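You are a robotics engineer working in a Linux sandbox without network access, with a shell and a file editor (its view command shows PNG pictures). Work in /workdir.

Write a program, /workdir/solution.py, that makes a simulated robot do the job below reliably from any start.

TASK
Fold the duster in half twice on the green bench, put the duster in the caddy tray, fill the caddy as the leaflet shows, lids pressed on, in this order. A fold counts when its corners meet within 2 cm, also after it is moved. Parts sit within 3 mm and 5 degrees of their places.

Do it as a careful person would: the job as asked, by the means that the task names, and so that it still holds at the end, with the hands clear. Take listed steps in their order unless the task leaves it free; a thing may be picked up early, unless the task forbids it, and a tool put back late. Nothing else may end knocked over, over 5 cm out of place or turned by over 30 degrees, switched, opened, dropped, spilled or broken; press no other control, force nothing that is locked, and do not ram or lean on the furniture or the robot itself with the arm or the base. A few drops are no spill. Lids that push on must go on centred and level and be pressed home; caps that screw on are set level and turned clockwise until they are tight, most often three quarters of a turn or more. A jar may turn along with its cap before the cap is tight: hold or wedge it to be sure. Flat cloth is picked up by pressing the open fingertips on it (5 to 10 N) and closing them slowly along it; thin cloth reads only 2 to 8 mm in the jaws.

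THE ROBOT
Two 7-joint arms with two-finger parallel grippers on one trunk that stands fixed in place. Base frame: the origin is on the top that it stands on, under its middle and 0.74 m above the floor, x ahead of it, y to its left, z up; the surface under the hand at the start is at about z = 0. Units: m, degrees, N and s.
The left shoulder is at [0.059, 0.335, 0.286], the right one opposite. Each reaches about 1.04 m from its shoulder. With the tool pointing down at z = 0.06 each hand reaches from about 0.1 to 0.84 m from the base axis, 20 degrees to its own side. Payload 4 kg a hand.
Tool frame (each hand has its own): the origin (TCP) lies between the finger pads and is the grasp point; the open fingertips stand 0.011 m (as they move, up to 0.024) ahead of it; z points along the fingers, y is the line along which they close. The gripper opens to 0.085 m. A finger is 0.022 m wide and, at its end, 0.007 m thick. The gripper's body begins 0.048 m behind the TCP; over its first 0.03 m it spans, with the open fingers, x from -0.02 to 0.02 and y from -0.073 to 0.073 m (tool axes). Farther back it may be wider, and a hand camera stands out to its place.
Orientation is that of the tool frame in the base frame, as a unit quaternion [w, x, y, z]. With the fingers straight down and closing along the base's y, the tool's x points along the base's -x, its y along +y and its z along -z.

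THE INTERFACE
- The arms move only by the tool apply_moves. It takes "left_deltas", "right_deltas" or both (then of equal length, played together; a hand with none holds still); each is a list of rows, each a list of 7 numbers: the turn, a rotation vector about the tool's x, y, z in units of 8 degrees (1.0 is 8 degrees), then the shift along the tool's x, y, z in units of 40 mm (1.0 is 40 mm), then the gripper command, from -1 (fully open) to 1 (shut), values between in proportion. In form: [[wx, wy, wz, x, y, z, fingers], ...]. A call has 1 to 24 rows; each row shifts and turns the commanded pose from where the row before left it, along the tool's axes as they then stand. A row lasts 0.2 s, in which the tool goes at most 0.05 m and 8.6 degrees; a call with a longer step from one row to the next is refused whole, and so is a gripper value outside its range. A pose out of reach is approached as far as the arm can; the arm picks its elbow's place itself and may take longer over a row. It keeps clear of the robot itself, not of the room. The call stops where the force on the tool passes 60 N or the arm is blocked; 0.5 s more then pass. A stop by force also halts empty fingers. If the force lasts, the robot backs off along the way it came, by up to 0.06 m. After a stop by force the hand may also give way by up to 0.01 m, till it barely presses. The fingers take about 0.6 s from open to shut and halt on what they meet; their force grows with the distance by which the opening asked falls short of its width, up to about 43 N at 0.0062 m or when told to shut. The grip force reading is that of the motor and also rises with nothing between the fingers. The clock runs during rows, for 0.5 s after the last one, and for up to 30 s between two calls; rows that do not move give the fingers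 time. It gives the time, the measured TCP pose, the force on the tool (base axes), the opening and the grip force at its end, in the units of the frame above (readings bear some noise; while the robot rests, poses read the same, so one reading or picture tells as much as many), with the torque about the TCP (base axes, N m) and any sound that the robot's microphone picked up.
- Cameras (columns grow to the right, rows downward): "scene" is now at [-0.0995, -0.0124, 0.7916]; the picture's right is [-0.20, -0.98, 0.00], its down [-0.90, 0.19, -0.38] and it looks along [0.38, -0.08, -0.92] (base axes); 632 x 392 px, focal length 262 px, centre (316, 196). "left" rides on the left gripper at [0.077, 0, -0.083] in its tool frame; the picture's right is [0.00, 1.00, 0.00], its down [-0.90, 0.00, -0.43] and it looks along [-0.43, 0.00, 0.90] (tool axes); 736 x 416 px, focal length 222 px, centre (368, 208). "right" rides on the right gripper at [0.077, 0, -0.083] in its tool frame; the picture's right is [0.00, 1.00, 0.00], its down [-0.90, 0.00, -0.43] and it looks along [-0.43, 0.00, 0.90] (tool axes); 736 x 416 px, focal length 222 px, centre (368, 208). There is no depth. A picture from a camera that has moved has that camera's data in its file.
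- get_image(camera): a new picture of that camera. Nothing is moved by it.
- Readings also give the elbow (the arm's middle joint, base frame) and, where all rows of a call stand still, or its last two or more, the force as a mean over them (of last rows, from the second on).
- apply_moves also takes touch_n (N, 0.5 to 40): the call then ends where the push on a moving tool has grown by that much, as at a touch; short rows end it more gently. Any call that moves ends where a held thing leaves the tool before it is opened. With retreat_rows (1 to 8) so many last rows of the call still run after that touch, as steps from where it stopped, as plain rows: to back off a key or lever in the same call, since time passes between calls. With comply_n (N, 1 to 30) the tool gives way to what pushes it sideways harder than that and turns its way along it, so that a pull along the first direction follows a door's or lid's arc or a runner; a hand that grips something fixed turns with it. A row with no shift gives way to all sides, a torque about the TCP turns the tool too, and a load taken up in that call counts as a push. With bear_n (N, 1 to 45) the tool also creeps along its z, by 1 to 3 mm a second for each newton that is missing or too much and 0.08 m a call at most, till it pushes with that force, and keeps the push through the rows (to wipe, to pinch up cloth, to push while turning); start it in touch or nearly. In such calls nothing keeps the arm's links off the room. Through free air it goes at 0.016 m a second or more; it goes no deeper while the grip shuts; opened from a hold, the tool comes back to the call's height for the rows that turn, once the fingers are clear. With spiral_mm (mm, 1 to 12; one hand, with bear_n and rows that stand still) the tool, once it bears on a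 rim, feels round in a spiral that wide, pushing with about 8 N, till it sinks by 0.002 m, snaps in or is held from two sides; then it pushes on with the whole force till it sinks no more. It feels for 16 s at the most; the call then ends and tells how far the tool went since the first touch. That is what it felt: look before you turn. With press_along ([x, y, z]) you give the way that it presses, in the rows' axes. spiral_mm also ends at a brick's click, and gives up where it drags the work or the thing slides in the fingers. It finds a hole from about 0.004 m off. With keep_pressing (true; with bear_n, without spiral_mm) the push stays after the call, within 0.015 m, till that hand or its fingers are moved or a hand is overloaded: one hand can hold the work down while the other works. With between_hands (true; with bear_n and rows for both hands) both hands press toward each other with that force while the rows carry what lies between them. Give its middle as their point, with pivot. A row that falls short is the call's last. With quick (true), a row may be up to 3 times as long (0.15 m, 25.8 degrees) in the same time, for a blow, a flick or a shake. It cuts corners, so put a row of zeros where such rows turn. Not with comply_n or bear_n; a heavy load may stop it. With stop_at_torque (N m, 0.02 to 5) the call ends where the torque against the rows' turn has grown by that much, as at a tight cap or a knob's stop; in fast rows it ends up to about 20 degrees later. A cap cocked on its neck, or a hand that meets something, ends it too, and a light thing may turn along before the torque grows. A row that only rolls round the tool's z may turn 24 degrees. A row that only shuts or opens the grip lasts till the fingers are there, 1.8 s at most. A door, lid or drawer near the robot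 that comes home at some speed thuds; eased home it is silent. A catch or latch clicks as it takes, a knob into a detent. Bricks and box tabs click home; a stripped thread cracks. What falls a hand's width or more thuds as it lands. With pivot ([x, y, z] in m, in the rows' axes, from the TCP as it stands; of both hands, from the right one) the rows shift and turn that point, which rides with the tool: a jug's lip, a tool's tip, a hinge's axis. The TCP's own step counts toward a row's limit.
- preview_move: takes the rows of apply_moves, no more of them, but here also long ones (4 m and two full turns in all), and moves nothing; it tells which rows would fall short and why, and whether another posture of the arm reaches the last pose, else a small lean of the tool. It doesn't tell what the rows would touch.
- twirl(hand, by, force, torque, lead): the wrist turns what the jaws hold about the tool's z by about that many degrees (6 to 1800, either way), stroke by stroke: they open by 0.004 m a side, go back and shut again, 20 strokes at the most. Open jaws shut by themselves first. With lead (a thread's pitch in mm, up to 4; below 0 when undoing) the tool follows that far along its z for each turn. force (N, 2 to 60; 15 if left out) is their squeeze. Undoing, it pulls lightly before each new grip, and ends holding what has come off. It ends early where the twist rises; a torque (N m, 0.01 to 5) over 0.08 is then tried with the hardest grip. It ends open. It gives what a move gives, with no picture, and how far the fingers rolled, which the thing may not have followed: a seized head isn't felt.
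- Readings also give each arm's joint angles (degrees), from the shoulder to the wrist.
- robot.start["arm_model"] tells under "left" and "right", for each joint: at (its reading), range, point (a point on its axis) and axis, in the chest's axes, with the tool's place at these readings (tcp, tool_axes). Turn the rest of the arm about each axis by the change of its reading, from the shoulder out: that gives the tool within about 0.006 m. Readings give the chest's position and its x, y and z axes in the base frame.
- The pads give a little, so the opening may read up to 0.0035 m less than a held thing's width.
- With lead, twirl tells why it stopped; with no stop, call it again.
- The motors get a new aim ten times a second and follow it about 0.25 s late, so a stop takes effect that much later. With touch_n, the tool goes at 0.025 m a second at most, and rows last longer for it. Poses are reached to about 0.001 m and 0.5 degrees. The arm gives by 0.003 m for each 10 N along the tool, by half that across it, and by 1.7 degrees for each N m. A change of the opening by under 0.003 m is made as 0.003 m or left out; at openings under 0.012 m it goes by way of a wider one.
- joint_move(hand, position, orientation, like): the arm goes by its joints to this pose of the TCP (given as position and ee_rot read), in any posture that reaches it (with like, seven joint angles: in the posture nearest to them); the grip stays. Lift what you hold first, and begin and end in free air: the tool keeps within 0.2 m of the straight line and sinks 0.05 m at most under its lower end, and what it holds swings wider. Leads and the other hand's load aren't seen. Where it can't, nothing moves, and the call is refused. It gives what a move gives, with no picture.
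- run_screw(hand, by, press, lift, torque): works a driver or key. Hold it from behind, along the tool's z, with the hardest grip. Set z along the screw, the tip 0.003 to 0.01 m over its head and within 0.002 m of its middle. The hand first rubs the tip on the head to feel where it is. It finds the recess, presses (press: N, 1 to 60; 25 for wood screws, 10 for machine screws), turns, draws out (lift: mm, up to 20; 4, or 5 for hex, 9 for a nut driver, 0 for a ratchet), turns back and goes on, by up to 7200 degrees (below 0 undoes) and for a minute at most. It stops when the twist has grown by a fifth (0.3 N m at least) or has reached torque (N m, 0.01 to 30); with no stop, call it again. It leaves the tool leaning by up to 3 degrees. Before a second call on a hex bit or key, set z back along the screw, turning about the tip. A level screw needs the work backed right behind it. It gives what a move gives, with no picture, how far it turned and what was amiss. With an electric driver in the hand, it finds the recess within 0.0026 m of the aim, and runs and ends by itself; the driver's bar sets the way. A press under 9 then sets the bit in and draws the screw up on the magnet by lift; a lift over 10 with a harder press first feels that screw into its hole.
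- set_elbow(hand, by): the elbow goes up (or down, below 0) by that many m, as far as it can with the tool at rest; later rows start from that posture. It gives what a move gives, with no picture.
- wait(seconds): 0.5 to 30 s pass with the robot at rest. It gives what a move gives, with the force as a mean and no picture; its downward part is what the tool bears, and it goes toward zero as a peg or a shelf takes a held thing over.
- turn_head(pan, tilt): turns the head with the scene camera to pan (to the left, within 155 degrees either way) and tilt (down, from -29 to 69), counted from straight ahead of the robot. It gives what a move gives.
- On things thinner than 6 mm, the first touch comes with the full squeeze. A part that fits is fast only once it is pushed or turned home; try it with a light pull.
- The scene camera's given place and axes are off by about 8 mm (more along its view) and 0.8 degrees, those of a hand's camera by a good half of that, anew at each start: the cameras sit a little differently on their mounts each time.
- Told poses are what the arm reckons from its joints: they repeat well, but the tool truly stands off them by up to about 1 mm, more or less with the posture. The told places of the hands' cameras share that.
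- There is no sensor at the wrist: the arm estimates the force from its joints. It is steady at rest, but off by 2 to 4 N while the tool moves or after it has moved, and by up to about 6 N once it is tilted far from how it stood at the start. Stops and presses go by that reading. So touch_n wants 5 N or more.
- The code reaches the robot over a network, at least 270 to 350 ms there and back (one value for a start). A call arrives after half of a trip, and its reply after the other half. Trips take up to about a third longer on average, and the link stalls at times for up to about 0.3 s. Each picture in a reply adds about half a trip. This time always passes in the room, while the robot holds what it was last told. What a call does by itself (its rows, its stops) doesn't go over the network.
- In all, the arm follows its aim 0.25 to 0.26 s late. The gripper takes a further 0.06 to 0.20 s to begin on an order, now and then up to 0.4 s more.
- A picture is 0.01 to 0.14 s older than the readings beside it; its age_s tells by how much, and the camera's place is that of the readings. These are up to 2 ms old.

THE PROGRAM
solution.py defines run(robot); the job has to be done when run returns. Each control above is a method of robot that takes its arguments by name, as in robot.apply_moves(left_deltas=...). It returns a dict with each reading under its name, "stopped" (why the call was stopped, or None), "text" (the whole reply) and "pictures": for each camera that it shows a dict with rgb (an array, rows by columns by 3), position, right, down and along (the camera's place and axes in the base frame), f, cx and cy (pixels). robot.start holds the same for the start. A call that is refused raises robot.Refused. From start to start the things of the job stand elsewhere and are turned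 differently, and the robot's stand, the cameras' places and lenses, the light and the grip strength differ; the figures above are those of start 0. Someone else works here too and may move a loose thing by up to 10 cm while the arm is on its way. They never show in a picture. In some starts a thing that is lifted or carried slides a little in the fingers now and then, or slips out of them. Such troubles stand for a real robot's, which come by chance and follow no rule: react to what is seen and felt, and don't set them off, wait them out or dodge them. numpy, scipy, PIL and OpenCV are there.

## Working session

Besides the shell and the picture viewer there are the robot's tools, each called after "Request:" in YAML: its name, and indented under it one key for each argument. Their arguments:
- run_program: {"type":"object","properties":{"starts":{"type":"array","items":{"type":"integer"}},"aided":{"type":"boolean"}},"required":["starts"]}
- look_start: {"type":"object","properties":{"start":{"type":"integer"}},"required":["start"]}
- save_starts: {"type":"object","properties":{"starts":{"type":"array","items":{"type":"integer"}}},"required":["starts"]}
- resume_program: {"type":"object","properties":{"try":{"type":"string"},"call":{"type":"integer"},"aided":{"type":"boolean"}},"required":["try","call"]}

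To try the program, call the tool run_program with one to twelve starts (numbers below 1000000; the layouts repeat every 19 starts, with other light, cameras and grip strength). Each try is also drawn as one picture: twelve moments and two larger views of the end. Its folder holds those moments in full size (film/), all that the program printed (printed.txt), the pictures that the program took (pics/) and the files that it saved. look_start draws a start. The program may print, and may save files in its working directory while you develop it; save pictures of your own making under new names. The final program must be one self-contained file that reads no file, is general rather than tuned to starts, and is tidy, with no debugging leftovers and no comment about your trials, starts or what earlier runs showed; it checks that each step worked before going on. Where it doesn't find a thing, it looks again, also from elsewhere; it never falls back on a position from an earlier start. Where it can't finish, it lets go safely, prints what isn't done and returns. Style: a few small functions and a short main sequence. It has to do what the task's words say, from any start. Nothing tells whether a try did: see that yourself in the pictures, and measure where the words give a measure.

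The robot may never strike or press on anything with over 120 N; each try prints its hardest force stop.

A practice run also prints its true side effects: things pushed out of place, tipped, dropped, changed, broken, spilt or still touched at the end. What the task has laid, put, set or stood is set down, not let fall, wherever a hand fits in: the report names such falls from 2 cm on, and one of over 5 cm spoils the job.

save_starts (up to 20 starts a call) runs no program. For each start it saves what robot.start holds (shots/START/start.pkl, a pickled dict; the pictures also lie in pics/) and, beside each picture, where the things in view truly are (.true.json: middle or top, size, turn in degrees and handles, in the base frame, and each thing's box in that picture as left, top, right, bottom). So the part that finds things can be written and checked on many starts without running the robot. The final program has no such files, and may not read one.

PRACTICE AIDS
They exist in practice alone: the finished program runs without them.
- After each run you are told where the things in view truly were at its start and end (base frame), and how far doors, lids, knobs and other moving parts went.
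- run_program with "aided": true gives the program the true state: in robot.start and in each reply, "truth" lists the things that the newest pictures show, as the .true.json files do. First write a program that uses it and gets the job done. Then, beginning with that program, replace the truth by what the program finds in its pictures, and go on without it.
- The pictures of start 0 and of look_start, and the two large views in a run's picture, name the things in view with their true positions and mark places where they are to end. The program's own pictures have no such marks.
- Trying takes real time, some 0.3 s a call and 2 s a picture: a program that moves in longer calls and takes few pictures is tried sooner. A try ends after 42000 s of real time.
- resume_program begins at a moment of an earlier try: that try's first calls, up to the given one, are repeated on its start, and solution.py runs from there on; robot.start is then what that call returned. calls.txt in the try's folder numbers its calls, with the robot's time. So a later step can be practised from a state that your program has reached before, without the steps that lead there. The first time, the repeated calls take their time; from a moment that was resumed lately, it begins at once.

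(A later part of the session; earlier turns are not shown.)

View /workdir/v/a.png

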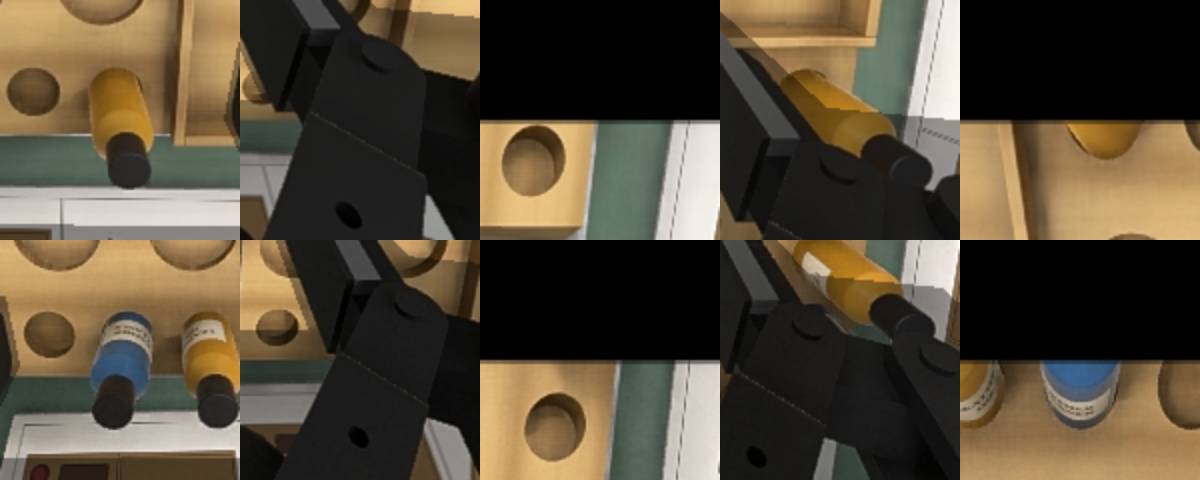

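```bash
cd /workdir && python3 - <<'E'
import sys; sys.path.insert(0,'dev')
from ed import *
swap('70_fill',survey='''def views(rig, places):
    """Pictures from those of these places that the hand can get to."""
    rig.jaws({HAND: FULL_OPEN})
    pictures = []
    for place in places:
        with suppress(NoRoom):
            pictures.append(view(rig, HAND, place))
    return pictures


def survey(rig, parts, pictures):
    """Find these parts anew."""
    if not pictures:
        raise Trouble("the hand cannot get to a place to look from")
    track_caddy(rig, pictures, 0.005, (12, 9, 6, 4, 3, 2, 2))
    find_parts(rig, parts, pictures)
    for part in parts:
        if part.frame is not None and not part.seated(rig.room.caddy) and (rest := settled(rig, part, part.frame)) is not None:
            part.frame = rest
    log('  survey', rig.robot.n, [p.name for p in parts if p.frame is None])
    pnote(rig, parts[0])


def search(rig, part):
    """Find a part that has gone astray, further afield if need be, and then look at it from both sides."""
    parts, pictures = rig.parts[rig.parts.index(part):], views(rig, SURVEY[HAND])
    survey(rig, parts, pictures)
    if part.frame is None:
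        survey(rig, parts, pictures := pictures + views(rig, FURTHER))
    if part.frame is not None:
        x, y, _ = part.middle(part.frame) - rig.room.board[:3, 3]
        survey(rig, parts, pictures + views(rig, [(min(x - 0.04, 0.22), y + side, 0.17, 0, 0) for side in (-0.08, 0.08)]))
''')
sub('70_fill','survey(rig, rig.parts[rig.parts.index(part):])','search(rig, part)','for _ in range(12):','for _ in range(20):')
sub('90_main','survey(rig, rig.parts)','survey(rig, rig.parts, views(rig, SURVEY[HAND]))')
sub('20_arm','0.37 - p[..., 0], p[..., 1] + 0.578','0.377 - p[..., 0], p[..., 1] + 0.583')
sub('/workdir/dev/t_hard.py',"(.36,-.37)","(.365,-.37)","(.353,-.42)","(.356,-.42)","(.1,-.568)","(.1,-.573)")
sub('/workdir/dev/exp21.py',"HARD=[((.356,-.37),90),((.35,-.42),75),((.1,-.563),0),((-.15,-.563),0),((0,-.197),0),((-.115,-.1),90),((-.115,.08),90),((-.227,-.05),90),((.356,-.3),90),((.0,.3),40)]","HARD=[((.363,-.37),90),((.1,-.569),0),((-.15,-.569),0),((0,-.197),0),((-.115,-.1),90),((.363,-.3),90),((.0,.3),40)]",
 "for i in rng.permutation(len(HARD))[:3]:","for i in rng.permutation(len(HARD))[:5]:","for cost,move,_ in picks[:24]:","for cost,move,_ in picks[:60]:")
E
timeout 550 python3 dev/t_hard.py 5 wall wall15 rwall wallcorner groove | cut -c1-100
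```

```text
[ 0.415 -0.207  0.   ] [0.666, -0.244, 0.133] -91.0
wall 90 8 w0.082 pitch 30 -> tilt 90 at [ 0.18 -0.46] 8s
wall15 75 7 w0.082 pitch 15 -> tilt 90 at [ 0.16 -0.48] 8s
wallcorner 90 0 FAIL 6s
rwall 0 4 w0.082 pitch 30 -> tilt 90 at [ 0.02 -0.5 ] 8s
groove 90 1 w0.082 pitch 0 -> tilt 90 at [ 0.12 -0.38] 9s
wall 270 8 w0.082 pitch 30 -> tilt 90 at [ 0.22 -0.32] 10s
wall15 255 11 w0.082 pitch 15 -> tilt 90 at [ 0.2  -0.34] 9s
wallcorner 270 0 FAIL 5s
rwall 180 4 w0.082 pitch 30 -> tilt 90 at [ 0.18 -0.5 ] 8s
groove 270 1 w0.082 pitch 0 -> tilt 90 at [ 0.12 -0.3 ] 8s
```

```bash
cd /workdir && bash dev/build.sh dev/notes.py dev/exp21.py; cat > dev/rec21.py <<'E'
import sys,re,glob
for run in sorted(glob.glob(f'runs/{sys.argv[1]}_start*')):
    out=[]
    for l in open(run+'/log.txt'):
        l=re.sub(r'^\[ *\d+\]','',l).strip()
        if m:=re.match(r'est (.*?) (\[\S*\]) tilt (\d+) dir \S+ true-est (\S+) (\d+)',l): 
            if out and out[-1][0]=='<': out.pop()
            out.append(f'<{m[2]} {m[3]}/{m[5]} e{m[4]}>')
        elif l.startswith('est none'): out.append('<none>')
        elif l.startswith('PLANT'): out.append('PLANT')
        elif l.startswith('TROUBLE'): out.append('!'+('drop' if 'practice' in l or 'left the' in l else ' '.join(l.split()[-5:])[:34]))
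        elif l.startswith('FITTED'): out.append('OK-'+l.split()[1]+'\n   ')
        elif l.startswith(('END','CRASH','DONE')): out.append(l)
        elif re.match(r'.* call \d+ t .* home',l): out.append('m')
    print(run[-3:],' '.join(out[1:])[:1300])
E
```

```text
DUPLICATES ['Rig', 'take', 'run']
```

Request:
run_program:
  starts: [480,481,482,485,488,489]
  aided: true

```text
start 480: the program ran to its end; ended at 1808 s after 550 calls; force stops 0; side effects: none; picture: runs/045_start480/film.png
truly, at the start (base frame, m): duster middle [0.403, 0.285, 0.016], its own corners [[0.307, 0.26, 0.001], [0.335, 0.347, 0.01], [0.473, 0.258, 0.001], [0.415, 0.185, 0.001]], 25% lying open; green bench top [0.375, -0.185, 0.0], turned 90.0 degrees; caddy tray top [0.415, -0.128, 0.018], turned 90.0 degrees; small oil bottle middle [0.269, -0.388, 0.053], turned 101.0 degrees; small cleaner bottle middle [0.571, -0.509, 0.015], turned -112.0 degrees; small cream bottle middle [0.47, -0.549, 0.015], turned -179.0 degrees; polish tin middle [0.208, -0.05, 0.026], turned -23.0 degrees; polish tin middle [0.192, -0.128, 0.021], turned -96.0 degrees; shine brush middle [0.194, -0.45, 0.025], turned 162.0 degrees; polish knob middle [0.315, -0.553, 0.014], turned -170.0 degrees; polish lid middle [0.228, -0.31, 0.017], turned 36.0 degrees; polish lid middle [0.25, -0.231, 0.017], turned 90.0 degrees; caddy board middle [0.365, -0.255, 0.006], turned -90.0 degrees; care caddy middle [0.415, -0.207, 0.026], turned -90.0 degrees; caddy leaflet middle [0.666, -0.244, 0.133], turned -91.0 degrees
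truly, at the end (base frame, m): duster middle [0.403, 0.285, 0.016], its own corners [[0.307, 0.26, 0.001], [0.335, 0.347, 0.01], [0.473, 0.258, 0.001], [0.415, 0.185, 0.001]], 25% lying open; green bench top [0.375, -0.185, 0.0], turned 90.0 degrees; caddy tray top [0.415, -0.128, 0.018], turned 90.0 degrees; small oil bottle middle [0.485, -0.262, 0.059], turned 97.0 degrees; small cream bottle middle [0.485, -0.357, 0.059], turned 135.0 degrees; polish tin middle [0.208, -0.05, 0.026], turned -23.0 degrees; polish tin middle [0.192, -0.128, 0.021], turned -96.0 degrees; shine brush middle [0.35, -0.284, 0.034], turned 90.0 degrees; polish knob middle [0.349, -0.359, 0.041], turned -105.0 degrees; polish lid middle [0.228, -0.31, 0.017], turned 36.0 degrees; polish lid middle [0.25, -0.231, 0.017], turned 90.0 degrees; caddy board middle [0.365, -0.255, 0.006], turned -90.0 degrees; care caddy middle [0.415, -0.207, 0.026], turned -90.0 degrees; leather coin purse middle [0.405, 0.496, 0.008], turned -4.0 degrees; caddy leaflet middle [0.666, -0.244, 0.133], turned -91.0 degrees; balm tin middle [0.275, 0.496, 0.008], turned -85.0 degrees
truly, parts that move: brown mailer right inner wall turns from 90 (shut) to 0 (open) degrees: 0 at the start, 0 to 0 on the way, 0 at the end
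oil bottle: practice drop; trying again
cleaner bottle: the fingers met something beside the cleaner bottle; trying again
cleaner bottle: the fingers met something beside the cleaner bottle; trying again
cleaner bottle: the fingers met something beside the cleaner bottle; trying again
cleaner bottle: the fingers met something beside the cleaner bottle; trying again
cleaner bottle: the fingers met something beside the cleaner bottle; trying again
cleaner bottle: the fingers met something beside the cleaner bottle; trying again
cleaner bottle: the fingers met something beside the cleaner bottle; trying again
cleaner bottle: the fingers met something beside the cleaner bottle; trying again
cleaner bottle: the fingers met something beside the cleaner bottle; trying again
cleaner bottle: the fingers met something beside the cleaner bottle; trying again
brush: practice drop; trying again
knob: practice drop; trying again

start 481: the program ran to its end; ended at 759 s after 275 calls; force stops 0; side effects: none; picture: runs/045_start481/film.png
truly, at the start (base frame, m): duster middle [0.351, 0.312, 0.018], its own corners [[0.27, 0.253, 0.003], [0.262, 0.338, 0.017], [0.457, 0.339, 0.001], [0.426, 0.237, 0.001]], 25% lying open; green bench top [0.375, -0.185, 0.0], turned 90.0 degrees; caddy tray top [0.415, -0.128, 0.018], turned 90.0 degrees; small cleaner bottle middle [0.213, -0.439, 0.053], turned -131.0 degrees; small cream bottle middle [0.378, -0.417, 0.053], turned -77.0 degrees; polish tin middle [0.216, -0.031, 0.026], turned -171.0 degrees; polish tin middle [0.275, -0.105, 0.026], turned -167.0 degrees; shine brush middle [0.443, -0.52, 0.014], turned 6.0 degrees; polish knob middle [0.312, -0.48, 0.035], turned 154.0 degrees; polish lid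 middle [0.24, -0.338, 0.017], turned 67.0 degrees; polish lid middle [0.2, -0.24, 0.015], turned 103.0 degrees; caddy leaflet middle [0.652, -0.183, 0.133], turned -89.0 degrees; care caddy middle [0.415, -0.207, 0.026], turned -90.0 degrees; caddy board middle [0.365, -0.255, 0.006], turned -90.0 degrees
truly, at the end (base frame, m): duster middle [0.351, 0.312, 0.018], its own corners [[0.27, 0.253, 0.003], [0.262, 0.338, 0.017], [0.457, 0.339, 0.001], [0.426, 0.237, 0.001]], 25% lying open; green bench top [0.375, -0.185, 0.0], turned 90.0 degrees; caddy tray top [0.416, -0.127, 0.018], turned 90.0 degrees; small oil bottle middle [0.486, -0.26, 0.059], turned -16.0 degrees; small cleaner bottle middle [0.485, -0.309, 0.059], turned -127.0 degrees; small cream bottle middle [0.485, -0.356, 0.059], turned -76.0 degrees; polish tin middle [0.216, -0.031, 0.026], turned -171.0 degrees; polish tin middle [0.275, -0.105, 0.026], turned -167.0 degrees; shine brush middle [0.351, -0.282, 0.034], turned -90.0 degrees; polish knob middle [0.35, -0.358, 0.041], turned -166.0 degrees; polish lid middle [0.24, -0.338, 0.017], turned 67.0 degrees; polish lid middle [0.2, -0.24, 0.015], turned 103.0 degrees; caddy board middle [0.365, -0.255, 0.006], turned -90.0 degrees; care caddy middle [0.415, -0.206, 0.026], turned -90.0 degrees; leather coin purse middle [0.405, 0.496, 0.008], turned -4.0 degrees; caddy leaflet middle [0.652, -0.183, 0.133], turned -89.0 degrees
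truly, parts that move: brown mailer right inner wall turns from 90 (shut) to 0 (open) degrees: 0 at the start, 0 to 0 on the way, 0 at the end
cleaner bottle: practice drop; trying again
cream bottle: practice drop; trying again
brush: practice drop; trying again
knob: the knob is not where it should be; trying again
knob: practice drop; trying again

start 482: the program ran to its end; ended at 1475 s after 499 calls; force stops 0; side effects: none; picture: runs/045_start482/film.png
truly, at the start (base frame, m): duster middle [0.412, 0.358, 0.016], its own corners [[0.336, 0.304, 0.001], [0.322, 0.392, 0.011], [0.485, 0.348, 0.001], [0.445, 0.264, 0.001]], 25% lying open; green bench top [0.375, -0.085, 0.0], turned 90.0 degrees; caddy tray top [0.415, -0.028, 0.018], turned 90.0 degrees; small oil bottle middle [0.386, -0.407, 0.041], turned -50.0 degrees; small cleaner bottle middle [0.522, -0.345, 0.053], turned -94.0 degrees; small cream bottle middle [0.328, -0.431, 0.015], turned 0.0 degrees; polish tin middle [0.231, 0.093, 0.021], turned -31.0 degrees; polish tin middle [0.213, -0.015, 0.026], turned -40.0 degrees; shine brush middle [0.209, -0.311, 0.028], turned 47.0 degrees; polish knob middle [0.218, -0.386, 0.035], turned -31.0 degrees; polish lid middle [0.25, -0.217, 0.017], turned 90.0 degrees; polish lid middle [0.25, -0.131, 0.017], turned 90.0 degrees; care caddy middle [0.415, -0.107, 0.026], turned -90.0 degrees; caddy board middle [0.365, -0.155, 0.006], turned -90.0 degrees; caddy leaflet middle [0.648, -0.082, 0.133], turned -92.0 degrees
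truly, at the end (base frame, m): duster middle [0.412, 0.358, 0.016], its own corners [[0.336, 0.304, 0.001], [0.322, 0.392, 0.011], [0.485, 0.348, 0.001], [0.445, 0.264, 0.001]], 25% lying open; green bench top [0.375, -0.085, 0.0], turned 90.0 degrees; caddy tray top [0.414, -0.025, 0.018], turned 90.0 degrees; small oil bottle middle [0.485, -0.158, 0.059], turned -55.0 degrees; small cleaner bottle middle [0.371, -0.672, 0.015], turned 86.0 degrees; small cream bottle middle [0.486, -0.254, 0.059], turned -25.0 degrees; polish tin middle [0.231, 0.093, 0.021], turned -32.0 degrees; polish tin middle [0.213, -0.015, 0.026], turned -40.0 degrees; shine brush middle [0.35, -0.182, 0.034], turned 90.0 degrees; polish knob middle [0.35, -0.256, 0.041], turned -52.0 degrees; polish lid middle [0.25, -0.217, 0.017], turned 90.0 degrees; polish lid middle [0.25, -0.131, 0.017], turned 90.0 degrees; caddy board middle [0.365, -0.155, 0.006], turned -90.0 degrees; care caddy middle [0.415, -0.104, 0.026], turned -90.0 degrees; leather coin purse middle [0.405, 0.596, 0.008], turned -4.0 degrees; caddy leaflet middle [0.648, -0.082, 0.133], turned -92.0 degrees
truly, parts that move: brown mailer right inner wall turns from 90 (shut) to 0 (open) degrees: 0 at the start, 0 to 0 on the way, 0 at the end
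oil bottle: practice drop; trying again
oil bottle: practice drop; trying again
cleaner bottle: practice drop; trying again
cleaner bottle: the fingers met something beside the cleaner bottle; trying again
cleaner bottle: the fingers met something beside the cleaner bottle; trying again
cleaner bottle: the fingers met something beside the cleaner bottle; trying again
cleaner bottle: the fingers met something beside the cleaner bottle; trying again
cleaner bottle: the fingers met something beside the cleaner bottle; trying again
cleaner bottle: the fingers met something beside the cleaner bottle; trying again
cleaner bottle: the fingers met something beside the cleaner bottle; trying again
cleaner bottle: the fingers met something beside the cleaner bottle; trying again
cleaner bottle: the fingers met something beside the cleaner bottle; trying again
brush: practice drop; trying again
knob: practice drop; trying again

start 485: the program ran to its end; ended at 1134 s after 396 calls; force stops 0; side effects: none; picture: runs/045_start485/film.png
truly, at the start (base frame, m): duster middle [0.441, 0.405, 0.019], its own corners [[0.345, 0.358, 0.005], [0.352, 0.431, 0.021], [0.513, 0.407, 0.001], [0.47, 0.313, 0.001]], 22% lying open; green bench top [0.375, -0.085, 0.0], turned 90.0 degrees; caddy tray top [0.415, -0.028, 0.018], turned 90.0 degrees; small oil bottle middle [0.475, -0.448, 0.015], turned -1.0 degrees; small cleaner bottle middle [0.471, -0.32, 0.053], turned -169.0 degrees; small cream bottle middle [0.401, -0.351, 0.053], turned 106.0 degrees; polish tin middle [0.228, 0.046, 0.026], turned 33.0 degrees; polish tin middle [0.195, -0.053, 0.022], turned -79.0 degrees; shine brush middle [0.222, -0.296, 0.028], turned 14.0 degrees; polish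 knob middle [0.265, -0.365, 0.035], turned 45.0 degrees; polish lid middle [0.199, -0.215, 0.015], turned -52.0 degrees; polish lid middle [0.208, -0.129, 0.017], turned -83.0 degrees; care caddy middle [0.415, -0.107, 0.026], turned -90.0 degrees; caddy board middle [0.365, -0.155, 0.006], turned -90.0 degrees; caddy leaflet middle [0.66, -0.137, 0.133], turned -85.0 degrees
truly, at the end (base frame, m): duster middle [0.441, 0.405, 0.019], its own corners [[0.345, 0.358, 0.005], [0.352, 0.431, 0.021], [0.513, 0.407, 0.001], [0.47, 0.313, 0.001]], 22% lying open; green bench top [0.375, -0.085, 0.0], turned 90.0 degrees; caddy tray top [0.415, -0.028, 0.018], turned 90.0 degrees; small oil bottle middle [0.485, -0.161, 0.059], turned 145.0 degrees; small cleaner bottle middle [0.485, -0.209, 0.059], turned 63.0 degrees; small cream bottle middle [0.485, -0.257, 0.059], turned 118.0 degrees; polish tin middle [0.228, 0.046, 0.026], turned 33.0 degrees; polish tin middle [0.194, -0.053, 0.022], turned -79.0 degrees; shine brush middle [0.349, -0.186, 0.034], turned 90.0 degrees; polish knob middle [0.349, -0.259, 0.041], turned 34.0 degrees; polish lid middle [0.198, -0.215, 0.014], turned -52.0 degrees; polish lid middle [0.208, -0.129, 0.017], turned -83.0 degrees; caddy board middle [0.365, -0.155, 0.006], turned -90.0 degrees; care caddy middle [0.415, -0.107, 0.026], turned -90.0 degrees; leather coin purse middle [0.405, 0.596, 0.008], turned -4.0 degrees; balm tin middle [0.275, 0.596, 0.008], turned -85.0 degrees
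truly, parts that move: brown mailer right inner wall turns from 90 (shut) to 0 (open) degrees: 0 at the start, 0 to 0 on the way, 0 at the end
oil bottle: the oil bottle is not where it should be; trying again
cleaner bottle: practice drop; trying again
cleaner bottle: practice drop; trying again
cream bottle: practice drop; trying again
brush: practice drop; trying again
knob: practice drop; trying again

start 488: the program ran to its end; ended at 1292 s after 453 calls; force stops 0; side effects: none; picture: runs/045_start488/film.png
truly, at the start (base frame, m): duster middle [0.453, 0.41, 0.02], its own corners [[0.364, 0.356, 0.011], [0.371, 0.443, 0.003], [0.518, 0.391, 0.001], [0.481, 0.317, 0.001]], 21% lying open; green bench top [0.375, -0.085, 0.0], turned 90.0 degrees; caddy tray top [0.415, -0.028, 0.018], turned 90.0 degrees; small oil bottle middle [0.475, -0.372, 0.053], turned 134.0 degrees; small cleaner bottle middle [0.365, -0.335, 0.053], turned 68.0 degrees; small cream bottle middle [0.164, -0.337, 0.015], turned 89.0 degrees; polish tin middle [0.271, 0.028, 0.026], turned -87.0 degrees; polish tin middle [0.195, 0.014, 0.022], turned -17.0 degrees; shine brush middle [0.276, -0.332, 0.028], turned 4.0 degrees; polish knob middle [0.318, -0.459, 0.014], turned 170.0 degrees; polish lid middle [0.25, -0.217, 0.017], turned 90.0 degrees; polish lid middle [0.215, -0.116, 0.017], turned -87.0 degrees; care caddy middle [0.415, -0.107, 0.026], turned -90.0 degrees; caddy board middle [0.365, -0.155, 0.006], turned -90.0 degrees; caddy leaflet middle [0.65, -0.174, 0.133], turned -89.0 degrees; leather coin purse middle [0.405, 0.596, 0.008], turned -4.0 degrees
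truly, at the end (base frame, m): duster middle [0.453, 0.41, 0.02], its own corners [[0.364, 0.356, 0.011], [0.371, 0.443, 0.003], [0.518, 0.391, 0.001], [0.481, 0.317, 0.001]], 21% lying open; green bench top [0.375, -0.085, 0.0], turned 90.0 degrees; caddy tray top [0.415, -0.025, 0.018], turned 90.0 degrees; small oil bottle middle [0.485, -0.16, 0.059], turned 132.0 degrees; small cleaner bottle middle [0.54, -0.196, 0.015], turned -177.0 degrees; small cream bottle middle [0.485, -0.255, 0.059], turned -129.0 degrees; polish tin middle [0.271, 0.028, 0.026], turned -87.0 degrees; polish tin middle [0.194, 0.014, 0.022], turned -17.0 degrees; shine brush middle [0.35, -0.182, 0.034], turned 90.0 degrees; polish knob middle [0.351, -0.256, 0.041], turned -124.0 degrees; polish lid middle [0.25, -0.217, 0.017], turned 90.0 degrees; polish lid middle [0.215, -0.116, 0.017], turned -87.0 degrees; caddy board middle [0.365, -0.155, 0.006], turned -90.0 degrees; care caddy middle [0.415, -0.104, 0.026], turned -90.0 degrees; caddy leaflet middle [0.651, -0.174, 0.133], turned -89.0 degrees; leather coin purse middle [0.405, 0.596, 0.008], turned -4.0 degrees
truly, parts that move: brown mailer right inner wall turns from 90 (shut) to 0 (open) degrees: 0 at the start, 0 to 0 on the way, 0 at the end
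oil bottle: practice drop; trying again
cleaner bottle: practice drop; trying again
cleaner bottle: practice drop; trying again
cleaner bottle: no way to take the cleaner bottle; trying again
cleaner bottle: no way to take the cleaner bottle; trying again
cleaner bottle: no way to take the cleaner bottle; trying again
cleaner bottle: no way to take the cleaner bottle; trying again
cleaner bottle: no way to take the cleaner bottle; trying again
cleaner bottle: no way to take the cleaner bottle; trying again
cleaner bottle: no way to take the cleaner bottle; trying again
cleaner bottle: no way to take the cleaner bottle; trying again
brush: practice drop; trying again
knob: practice drop; trying again

start 489: the program ran to its end; ended at 995 s after 344 calls; force stops 0; side effects: none; picture: runs/045_start489/film.png
truly, at the start (base frame, m): duster middle [0.422, 0.318, 0.019], its own corners [[0.34, 0.262, 0.001], [0.331, 0.354, 0.009], [0.495, 0.312, 0.001], [0.468, 0.226, 0.001]], 25% lying open; green bench top [0.375, -0.185, 0.0], turned 90.0 degrees; caddy tray top [0.415, -0.128, 0.018], turned 90.0 degrees; small oil bottle middle [0.413, -0.547, 0.015], turned 0.0 degrees; small cleaner bottle middle [0.236, -0.42, 0.053], turned -17.0 degrees; small cream bottle middle [0.351, -0.425, 0.053], turned -45.0 degrees; polish tin middle [0.24, -0.041, 0.026], turned 76.0 degrees; polish tin middle [0.248, -0.127, 0.026], turned 31.0 degrees; shine brush middle [0.19, -0.473, 0.024], turned -4.0 degrees; polish knob middle [0.282, -0.546, 0.014], turned 8.0 degrees; polish lid middle [0.217, -0.323, 0.017], turned 165.0 degrees; polish lid middle [0.261, -0.221, 0.017], turned 140.0 degrees; care caddy middle [0.415, -0.207, 0.026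], turned -90.0 degrees; caddy leaflet middle [0.671, -0.161, 0.133], turned -92.0 degrees; caddy board middle [0.365, -0.255, 0.006], turned -90.0 degrees
truly, at the end (base frame, m): duster middle [0.422, 0.318, 0.019], its own corners [[0.34, 0.262, 0.001], [0.331, 0.354, 0.009], [0.495, 0.312, 0.001], [0.468, 0.226, 0.001]], 25% lying open; green bench top [0.375, -0.185, 0.0], turned 90.0 degrees; caddy tray top [0.415, -0.128, 0.018], turned 90.0 degrees; small oil bottle middle [0.484, -0.262, 0.059], turned -159.0 degrees; small cleaner bottle middle [0.485, -0.31, 0.059], turned -18.0 degrees; small cream bottle middle [0.486, -0.358, 0.059], turned -57.0 degrees; polish tin middle [0.24, -0.041, 0.026], turned 76.0 degrees; polish tin middle [0.248, -0.127, 0.026], turned 31.0 degrees; shine brush middle [0.348, -0.285, 0.034], turned -90.0 degrees; polish knob middle [0.349, -0.359, 0.041], turned 128.0 degrees; polish lid middle [0.217, -0.323, 0.017], turned 165.0 degrees; polish lid middle [0.261, -0.221, 0.017], turned 140.0 degrees; caddy board middle [0.365, -0.255, 0.006], turned -90.0 degrees; care caddy middle [0.415, -0.207, 0.026], turned -90.0 degrees; leather coin purse middle [0.405, 0.496, 0.008], turned -4.0 degrees; balm tin middle [0.275, 0.496, 0.008], turned -85.0 degrees
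truly, parts that move: brown mailer right inner wall turns from 90 (shut) to 0 (open) degrees: 0 at the start, 0 to 0 on the way, 0 at the end
cleaner bottle: practice drop; trying again
cleaner bottle: practice drop; trying again
cream bottle: practice drop; trying again
cream bottle: the cream bottle is not where it should be; trying again
brush: practice drop; trying again
knob: practice drop; trying again
```

```bash
cd /workdir && python3 dev/rec21.py 045 | grep -v "brush\|knob" | cut -c1-330; for s in 480 482; do grep -B3 "fingers met" runs/045_start$s/log.txt | head -8 | cut -c1-140; done; python3 - <<'E'
import sys,re,numpy as np; sys.path.insert(0,'dev')
from rec import calls
from scipy.spatial.transform import Rotation as R
for s in (480,482):
    c=calls(f'runs/045_start{s}'); L=open(f'runs/045_start{s}/log.txt').read().split('\n'); k=[i for i,l in enumerate(L) if 'fingers met' in l]
    for i in k[:3]:
        n=int(re.search(r'look (\d+)',L[i-1])[1]); d=c[n+2][2]; w,x,y,z=d['right_ee_rot']; M=R.from_quat([x,y,z,w]).as_matrix()
        print(s,n,d['right_position'],'z',M[:,2].round(2),'y',M[:,1].round(2),d['right_wrist_force'],d['right_ft_torque'],d['right_grip_width'],d['right_elbow'],len(c[n+2][1]['right_deltas']),d['stopped'][:22])
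E
```

```text
480 m !drop <[71,-54,60] 2/0 e[0,-1,-1]> OK-oil
    PLANT <[103,-565,15] 90/90 e[1,-1,0]> m !something beside the cleaner bottl <[103,-565,15] 90/90 e[1,-1,0]> m !something beside the cleaner bottl <[102,-565,15] 90/90 e[0,-1,0]> m !something beside the cleaner bottl <[101,-565,15] 90/90 e[1,-1,0]> m !something beside the cleaner bottl <[101,-565,15] 90/90 e[0,0,0]> m !someth
    DONE 1806 0/0 ? 1/0 2/0 0/0 gap 181 [-12,492,-10]
481 m m OK-oil
    m !drop <[69,-105,59] 1/0 e[1,1,0]> OK-cleaner
    m !drop <[69,-151,60] 1/0 e[2,0,-1]> OK-cream
    DONE 758 1/0 0/0 1/0 3/0 1/0 gap 206 [-64,518,-8]
482 m !drop <[-7,-264,53] 0/0 e[-1,1,0]> m !drop <[70,-52,61] 3/0 e[-1,1,-2]> OK-oil
    m !drop <[-45,-565,15] 90/90 e[0,0,0]> m !something beside the cleaner bottl <[-46,-564,15] 90/90 e[2,-1,0]> m !something beside the cleaner bottl <[-46,-564,15] 90/90 e[2,-2,0]> m !something beside the cleaner bottl <[-46,-564,15] 90/90 e[2,-1,0]> m !something beside the cleaner bottl <[-46,-564,15] 90/90 e[2,-2,0]> m !some
    DONE 1473 1/0 481/90 1/0 1/0 1/0 gap 178 [-3,462,-10]
485 PLANT <[97,-559,15] 90/90 e[1,0,0]> m !not where it should be <none> <none> <[61,-520,15] 90/90 e[-1,0,0]> m m OK-oil
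    m !drop <[75,-105,60] 8/0 e[-4,2,-1]> m !drop <[-154,-394,15] 90/90 e[1,0,0]> m m m OK-cleaner
    m !drop <[71,-150,60] 0/0 e[-1,0,-1]> OK-cream
    DONE 1126 1/0 1/0 1/0 1/0 0/0 gap 175 [26,512,-7]
488 m !drop <[70,-52,61] 2/0 e[0,-1,-2]> OK-oil
    m !drop <[35,-138,69] 0/0 e[1,0,0]> m !drop <[125,-89,15] 90/90 e[1,0,0]> !to take the cleaner bottle <[125,-89,15] 90/90 e[1,0,0]> !to take the cleaner bottle <[124,-89,15] 90/90 e[1,0,0]> !to take the cleaner bottle <[125,-89,15] 90/90 e[1,0,0]> !to take the cleaner bottle <[125,-89,15] 90/90 e[1,0,0]> !to take the cleaner
    DONE 1291 1/0 71/90 0/0 1/0 2/0 gap 167 [38,514,-6]
489 PLANT <[-114,-100,27] 90/90 e[0,-1,0]> m m m OK-oil
    m !drop <[48,-112,69] 0/0 e[0,-1,0]> m !drop <[71,-102,61] 1/0 e[0,-1,-2]> OK-cleaner
    m !drop <[301,310,19] 110/0 e[-230,-461,40]> m !not where it should be <[71,-151,60] 1/0 e[0,0,-1]> OK-cream
    DONE 994 1/0 0/0 1/0 1/0 0/0 gap 188 [7,525,-7]
[  330]   est cleaner bottle [103,-565,15] tilt 90 dir -179 true-est [1,-1,0] 90 90.0
[  338] cleaner bottle call 94 t 289.0 home False tilt 90 pitch [15, 0] swings 0
[  354]   look 97 q 0.53 d [0.1, 0.0, -0.0] ang 0.0 true-est [0.9, -0.8, 0.1] tilt 90
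[  358] TROUBLE the fingers met something beside the cleaner bottle
--
[  424]   est cleaner bottle [103,-565,15] tilt 90 dir -179 true-est [1,-1,0] 90 90.0
[  439] cleaner bottle call 120 t 369.3 home False tilt 90 pitch [15, 0] swings 3
[  465]   look 127 q 0.51 d [0.0, 0.2, -0.0] ang 0.5 true-est [0.9, -1.0, 0.0] tilt 90
[  452]   est cleaner bottle [-45,-565,15] tilt 90 dir 176 true-est [0,0,0] 90 86.0
[  464] cleaner bottle call 118 t 355.1 home False tilt 90 pitch [15, 0] swings 4
[  493]   look 126 q 0.58 d [0.8, -0.3, -0.0] ang 0.2 true-est [-0.5, 0.4, 0.1] tilt 90
[  496] TROUBLE the fingers met something beside the cleaner bottle
--
[  562]   est cleaner bottle [-46,-564,15] tilt 90 dir 176 true-est [2,-1,0] 90 86.0
[  576] cleaner bottle call 146 t 446.0 home False tilt 90 pitch [15, 0] swings 4
[  600]   look 153 q 0.54 d [2.2, -1.7, -0.0] ang 0.2 true-est [-0.4, 0.6, 0.0] tilt 90
480 97 [0.5179, -0.7616, 0.0374] z [-0.   -0.27 -0.96] y [ 1.  0. -0.] [-1.4, 1.1, -1.6] [-0.21, -0.14, 0.17] 0.084 [0.4539, -0.384, 0.4238] 12 stopped in row 10 (rig
480 127 [0.518, -0.7621, 0.0306] z [ 0.01 -0.27 -0.96] y [1.   0.   0.01] [0.9, 0.2, 0.0] [-0.04, 0.03, 0.07] 0.084 [0.293, -0.583, 0.529] 12 stopped in row 12 (rig
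480 154 [0.5167, -0.762, 0.0249] z [ 0.   -0.27 -0.96] y [1.   0.01 0.  ] [-0.1, 3.0, -0.1] [-0.27, -0.02, 0.06] 0.084 [0.294, -0.5851, 0.525] 12 stopped in row 12 (rig
482 126 [0.3725, -0.6599, 0.05] z [-0.02 -0.26 -0.97] y [ 1.   -0.07  0.  ] [-0.1, 0.2, -0.1] [0.22, 0.02, -0.05] 0.0847 [0.27, -0.4699, 0.623] 12 stopped in row 7 (righ
482 153 [0.3722, -0.6608, 0.0533] z [-0.01 -0.27 -0.96] y [ 1.   -0.07  0.  ] [-0.5, -0.7, -0.3] [-0.01, 0.05, 0.06] 0.0847 [0.2689, -0.467, 0.625] 12 stopped in row 7 (righ
482 180 [0.3719, -0.6607, 0.0421] z [-0.01 -0.27 -0.96] y [ 1.   -0.07  0.  ] [-1.7, -1.0, -0.5] [0.2, -0.25, -0.01] 0.0847 [0.276, -0.47, 0.6179] 12 stopped in row 9 (righ
```

```bash
cd /workdir && python3 - <<'E'
import sys; sys.path.insert(0,'dev')
from ed import *
sub('20_arm','p[..., 1] + 0.583','p[..., 1] + 0.577')
sub('55_parts','''    frame: np.ndarray = None    # where it was last seen
''','''    frame: np.ndarray = None    # where it was last seen
    failed: tuple = ()          # tool poses from which it could not be gripped
''')
sub('60_plan','''                picks += [(costs[i]''','''                for tool in part.failed:
                    costs += 3 * (turned_by(inv(tool) @ part.frame @ grips) < 11) * (norm((tool - part.frame @ grips)[:, :3, 3]) < 0.02)
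                picks += [(costs[i]''')
sub('70_fill','''    pick = part.frame @ move.grip
    rig.glide({HAND: [move.backed(pick, 0.8)]}, 0.08)
''','''    pick = part.frame @ move.grip
    part.failed += (pick,)
    rig.glide({HAND: [move.backed(pick, 0.8)]}, 0.08)
''','''    grip = inv(part.frame) @ rig.tool(HAND)
''','''    part.failed, grip = (), inv(part.frame) @ rig.tool(HAND)
''')
sub('/workdir/dev/t_hard.py',"(.1,-.573)","(.1,-.565)","(-.15,-.568)","(-.15,-.565)","        yield 'leafside'","        yield 'groove2',(.125,-.089),90+f\n        yield 'groove3',(.125,-.03),90+f\n        yield 'leafside'")
E
cat > /tmp/g.py <<'E'
import sys; sys.path.insert(0,'/workdir/dev')
from t_hard import *
f,rig,c=setup(13); f.verbose=False
for q in rig.parts[:5]: q.frame=rig.room.caddy@q.home
for q in rig.parts[6:]: q.frame=None
p=rig.parts[5]; p.frame=lying(rig,p,c[:2]+(.125,-.089),90); p.frame=p.frame@spun(bearing(p.frame[2,:2])); out=[]
for axes,depth,aside in ENDWISE:
  for spin in range(0,360,5):
    T=p.frame@spun(spin)@pose(Z*.041-axes@(aside,0,fingertip(.082)-depth),axes)
    if T[2,2]>-.5: continue
    cen,rad=arm_balls(rig.arms['right'].elbow_up(T[None]),T[None],hand_balls(.085)); room=rig.room.distance(cen[0])-rad
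    oil=rig.parts[4].shape.solids[0].distance(apply(inv(rig.parts[4].frame),cen[0]))-rad
    out.append((round(min(room.min(),oil.min())*1000,1),round(np.degrees(np.arcsin(T[0,2]))),'cam',round(T[0,0]),depth,aside,'room',round(room.min()*1000,1),room.argmin()-21,'oil',round(oil.min()*1000,1),oil.argmin()-21))
for o in sorted(out)[::-1][:8]: print(*o)
E
python3 /tmp/g.py; timeout 550 python3 dev/t_hard.py 13 rwall rwall2 groove2 groove3 | cut -c1-100
```

```text
3.9 -10 cam -1 0.003 -0.006 room 3.9 1 oil 8.2 12
2.7 -5 cam -1 0.003 -0.006 room 2.7 1 oil 7.8 12
1.6 0 cam -1 0.003 -0.006 room 1.6 1 oil 10.1 12
0.9 10 cam -1 0.003 0 room 0.9 0 oil 4.2 26
0.5 5 cam -1 0.003 -0.006 room 0.5 14 oil 5.9 26
0.4 5 cam -1 0.003 0 room 0.4 0 oil 9.8 12
-0.0 -10 cam -1 0.007 -0.006 room -0.0 1 oil 5.4 12
-0.1 0 cam -1 0.003 0 room -0.1 0 oil 5.7 12
[ 0.415 -0.107  0.   ] [0.65, -0.174, 0.133] -89.0
rwall 0 8 w0.082 pitch 30 -> tilt 90 at [ 0.02 -0.5 ] 7s
rwall2 0 5 w0.082 pitch 15 -> tilt 90 at [-0.24 -0.5 ] 8s
groove2 90 0 FAIL 5s
groove3 90 0 FAIL 5s
rwall 180 8 w0.082 pitch 30 -> tilt 90 at [ 0.18 -0.5 ] 7s
rwall2 180 5 w0.082 pitch 15 -> tilt 90 at [-0.06 -0.5 ] 7s
groove2 270 0 FAIL 5s
groove3 270 0 FAIL 5s
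```

```bash
cd /workdir && python3 - <<'E'
import sys; sys.path.insert(0,'dev')
from ed import *
sub('55_parts','(0.041, 0.082, ALL_ROUND)','(0.041, 0.082, range(0, 360, 5))')
sub('60_plan','for depth in (0.007, 0.003)','for depth in (0.007, 0.002)')
E
timeout 550 python3 dev/t_hard.py 13 rwall2 groove groove2 groove3 wall | cut -c1-100; python3 dev/seq.py 042 | cut -c1-420
```

```text
[ 0.415 -0.107  0.   ] [0.65, -0.174, 0.133] -89.0
wall 90 26 w0.082 pitch 20 -> tilt 90 at [ 0.22 -0.44] 10s
rwall2 0 11 w0.082 pitch 20 -> tilt 90 at [-0.24 -0.5 ] 8s
groove 90 3 w0.082 pitch 5 -> tilt 90 at [ 0.1  -0.38] 8s
groove2 90 3 w0.082 pitch 5 -> tilt 90 at [ 0.1  -0.38] 8s
groove3 90 3 w0.082 pitch 5 -> tilt 90 at [ 0.1  -0.38] 8s
wall 270 26 w0.082 pitch 20 -> tilt 90 at [ 0.22 -0.36] 12s
rwall2 180 11 w0.082 pitch 20 -> tilt 90 at [-0.06 -0.5 ] 8s
groove 270 3 w0.082 pitch 5 -> tilt 90 at [ 0.1 -0.3] 8s
groove2 270 3 w0.082 pitch 5 -> tilt 90 at [ 0.1 -0.3] 8s
groove3 270 3 w0.082 pitch 10 -> tilt 90 at [0.06 0.28] 8s
381 34:.2 d 48:.47 d 64:.71 d 79:.84h-hh d 94:.85h-hh d 109:.87h-hh d 128:.94hhh d 143:.94hhh d 158:.93hhh d 177:.94hhh SF+[28,25] 200:.85h--h d 215:.86h--h S-[20,39] 245:.85hhhh d 260:.99hhhh 293:L2g[5,4] 328:L4g16 349:g23 H[39] 365:.29 d 380:.29 s7+[76,36] !slip 414:.26 d 429:.33 d 443:.27 d 458:.32 d 473:.36 d 488:.39 s13-[45,25] 518:.48 d 534:.48 s18+[25,31] 562:.87hhh d 581:.97hhh- d 596:.97hhh- d
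383 32:.23 d 50:.54 d 65:.8 d 84:.96hhh d 103:.95hhhh d 118:.98hhhh d 137:.96hhhh 164:L2g[8,25] 200:L4g22 221:L4g22 DONE 887 2/0 2/0 1/0 1/0 1/0 1/0 1/0 1/0 1/0 gap 22 [4,88,-5]
392 33:.21 d 48:.44 d 65:.51 d 80:.54 d 96:.55 s18-[40,32] 123:.86hhh d 139:.86hhh d 154:.97hhh d 169:.97hhh d 184:.99hhhh 208:L2g[10,7] 243:L4g42 262:L4g18 DONE 1057 1/0 1/0 0/0 0/0 0/0 1/0 1/0 1/0 0/0 gap 18 [3,90,-4]
396 29:.2 d 44:.45 d 59:.64 d 75:.65 s19-[56,26] 102:.9hhhh d 117:.98hhhh 141:L2g[5,7] 176:L4g14 195:L4g11 DONE 939 2/0 1/0 2/0 0/0 1/0 1/0 1/0 2/0 1/0 gap 10 [-2,84,-4]
398 29:.2 d 44:.41 d 59:.46 d 74:.47 s15-[27,23] 100:.75 d 115:.9hh-- d 130:.86hh-- d 145:.8 d 160:.79 s17F-[20,20] 186:.77 d 201:.77 !empty 232:.73 d 250:.75 s14+[43,74] 284:.73 d 299:.85-hh d 314:.84-hh s20-[23,55] 340:.77 d 355:.83-hhh d 370:.84-hhh s16+[23,20] 397:.7 d 412:.72 s20-[23,70] !slip 439:.16 d 453:.17 H[62] 470:.25 d 485:.28 H[51] 501:.3 d 516:.36 d 531:.39 s11-[20,59] 559:.49 d 574:.61 d
402 29:.23 d 43:.54 d 59:.79 d 74:.96hhhh d 89:.94hhhh d 104:.98hhhh d 119:.95hhhh S-[43,23] 144:.81-hhh d 162:.99hhhh 190:L2g[9,4] 227:L4g14 248:L4g10 DONE 956 1/0 1/0 0/0 0/0 1/0 1/0 0/0 1/0 1/0 gap 9 [4,91,-4]
411 30:.21 d 45:.45 d 60:.51 d 75:.76 d 90:.95hh d 105:.96hhh d 120:.97hh d 135:.98hhh SF-[24,24] 163:.84-hh- d 179:.84-hh- S+[24,24] 205:.84hhhh d 221:.99hhhh 245:L2g[8,7] 280:L4g15 299:L4g15 DONE 1117 1/0 2/0 1/0 1/0 0/0 0/0 1/0 1/0 1/0 gap 16 [7,85,-4]
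415 32:.2 d 47:.4 d 63:.52 d 78:.53 s20-[56,24] 105:.79 d 121:.9hh- d 136:.89hhh- d 151:.9hhh- d 166:.79 s21F+[36,20] 191:.73 d 206:.75 s22-[41,32] 234:.77 d 249:.9hh- d 264:.91hh- S+[24,24] 289:.81hhhh d 304:.9hhhh d 320:.98hhhh 344:L2g[9,5] 379:L4g33 398:L4g20 DONE 1265 1/0 1/0 1/0 1/0 1/0 1/0 1/0 2/0 1/0 gap 21 [5,87,-4]
417 33:.2 d 48:.4 d 64:.46 d 79:.46 s15-[65,36] 105:.78 d 122:.9-hh- d 137:.91hhh- d 152:.93hhh- d 167:.84-h-- s18F+[60,20] 192:.76 d 207:.76 S-[53,32] 232:.9hhhh d 247:.99hhhh 271:L2g[4,5] 306:L4g18 325:L4g17 DONE 1102 1/0 1/0 1/0 0/0 1/0 0/0 1/0 1/0 1/0 gap 17 [2,87,-4]
430 33:.21 d 48:.44 d 65:.51 d 80:.85hhh d 95:.92h--h d 110:.89hh-- d 126:.91hh-- d 141:.92hh-- SF-[56,24] 167:.83-hh- d 182:.85-hh- s20-[24,52] !slip 210:.18 d 225:.21 d 240:.21 H[44] 257:.35 d 272:.37 H[24] 288:.4 d 304:.45 d 319:.62 d 334:.73 d 349:.75 d 365:.75 d 379:.74 s21F+[24,48] 404:.8 d 420:.83-h d 435:.84h s19-[24,48] 461:.79 d 476:.97hhhh d 491:.99hhhh 515:L2g[4,8] 550:g56 d
436 29:.2 d 44:.38 d 60:.47 d 75:.46 s15-[40,64] 101:.76 d 116:.79 d 131:.83hhh- d 146:.8 d 161:.82hhh- d 176:.8 SF-[24,20] 199:.84-hh- d 214:.86-hh- H[79] 250:.38 d 265:.38 H[48] 281:.26 d 299:.31 d 314:.33 H[20] 330:.42 d 346:.39 S+[24,59] 372:.62 d 387:.77 d 402:.85hhh d 417:.86h-hh d 435:.87hhh d 449:.86h-hh SF+[24,24] 472:.82h--h d 487:.83h--h S-[15,24] 514:.88hhhh d 532:.97hhhh d 547:.98hhhh d
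```

```bash
cd /workdir && cat dev/views.py; python3 dev/views.py 042 5 0.55 392:33,48,65,80,96 415:32,47,63,78,105 417:33,48,64,79,105 381:34,48,64,79,128 383:32,50,65,84,103; for s in 392 415 417 381 383; do grep "drag" runs/042_start$s/log.txt | head -4 | sed 's/.*drag//' | tr '\n' ' '; echo; done
```

```text
# calibrated overviews of recorded runs, cached: for key,P,d in views('029','030')
import sys,re,os; sys.path.insert(0,'/workdir/dev')
from t_top import *
def pair(r,n):
    I=[i for i,x in enumerate(r.shots) if x['cam']=='left' and x['call']<=n][-2:]
    d=[t for t in r.shots[I[-1]]['truth'] or [] if t['name']=='duster']
    return [r.pic(i) for i in I],(d[0] if d else None)
def opened(run):
    r=Rec(ns,run); L=open(run+'/log.txt').read(); v=np.array(eval(re.search(r'calibrate left (\[.*?\])',L)[1]))/1000
    i=[i for i,x in enumerate(r.shots) if x['cam']=='left'][0]; p=r.pic(i)
    r.rig.mount['left']=pose(apply(r.rig.tool('left'),CAMERA)-p.camera[:3,3]),nudge(v[3:])
    return r,L
def centre(P,d): return d['centre'] if d else TopView(P,P[1].camera[:3,3]*[1,1,0]).middle
def views(*runs):
    for run in sorted(sum([glob.glob(f'/workdir/runs/{x}_start*') for x in runs],[])):
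        if "calibrate left" not in open(run+"/log.txt").read(): continue
        r,L=opened(run)
        for n in map(int,re.findall(r'VIEW (\d+)',L)):
            P,d=pair(r,n); yield f"{run.split('start')[1]}/{n}",P,d
if __name__=='__main__':   # views.py RUN cols scale S:calls
    out=[]
    for arg in sys.argv[4:]:
        s,cs=arg.split(':'); r,L=opened(f'runs/{sys.argv[1]}_start{s}')
        for n in map(int,cs.split(',')):
            P,d=pair(r,n); V=TopView(P,centre(P,d)); out.append(show(V,P[1:],d and d['own_corners'],text=f'{s}/{n}'))
    k=float(sys.argv[3]); cv2.imwrite('v/a.png',cv2.resize(grid(out,int(sys.argv[2])),None,fx=k,fy=k,interpolation=cv2.INTER_AREA))
 [456,421] [650,350]  [423,336] [280,230]  [438,403] [650,560]  [439,429] [280,230] 
 [413,413] [650,350]  [415,355] [280,230]  [333,471] [280,560]  [601,302] [660,223] 
 [394,419] [650,350]  [415,358] [280,230]  [527,227] [650,350]  [589,303] [660,215] 
 [439,427] [650,350]  [368,398] [280,230]  [589,399] [650,560]  [358,299] [278,215] 
 [402,445] [650,350]  [376,353] [280,230]  [585,449] [650,560]  [337,309] [250,234] 
```

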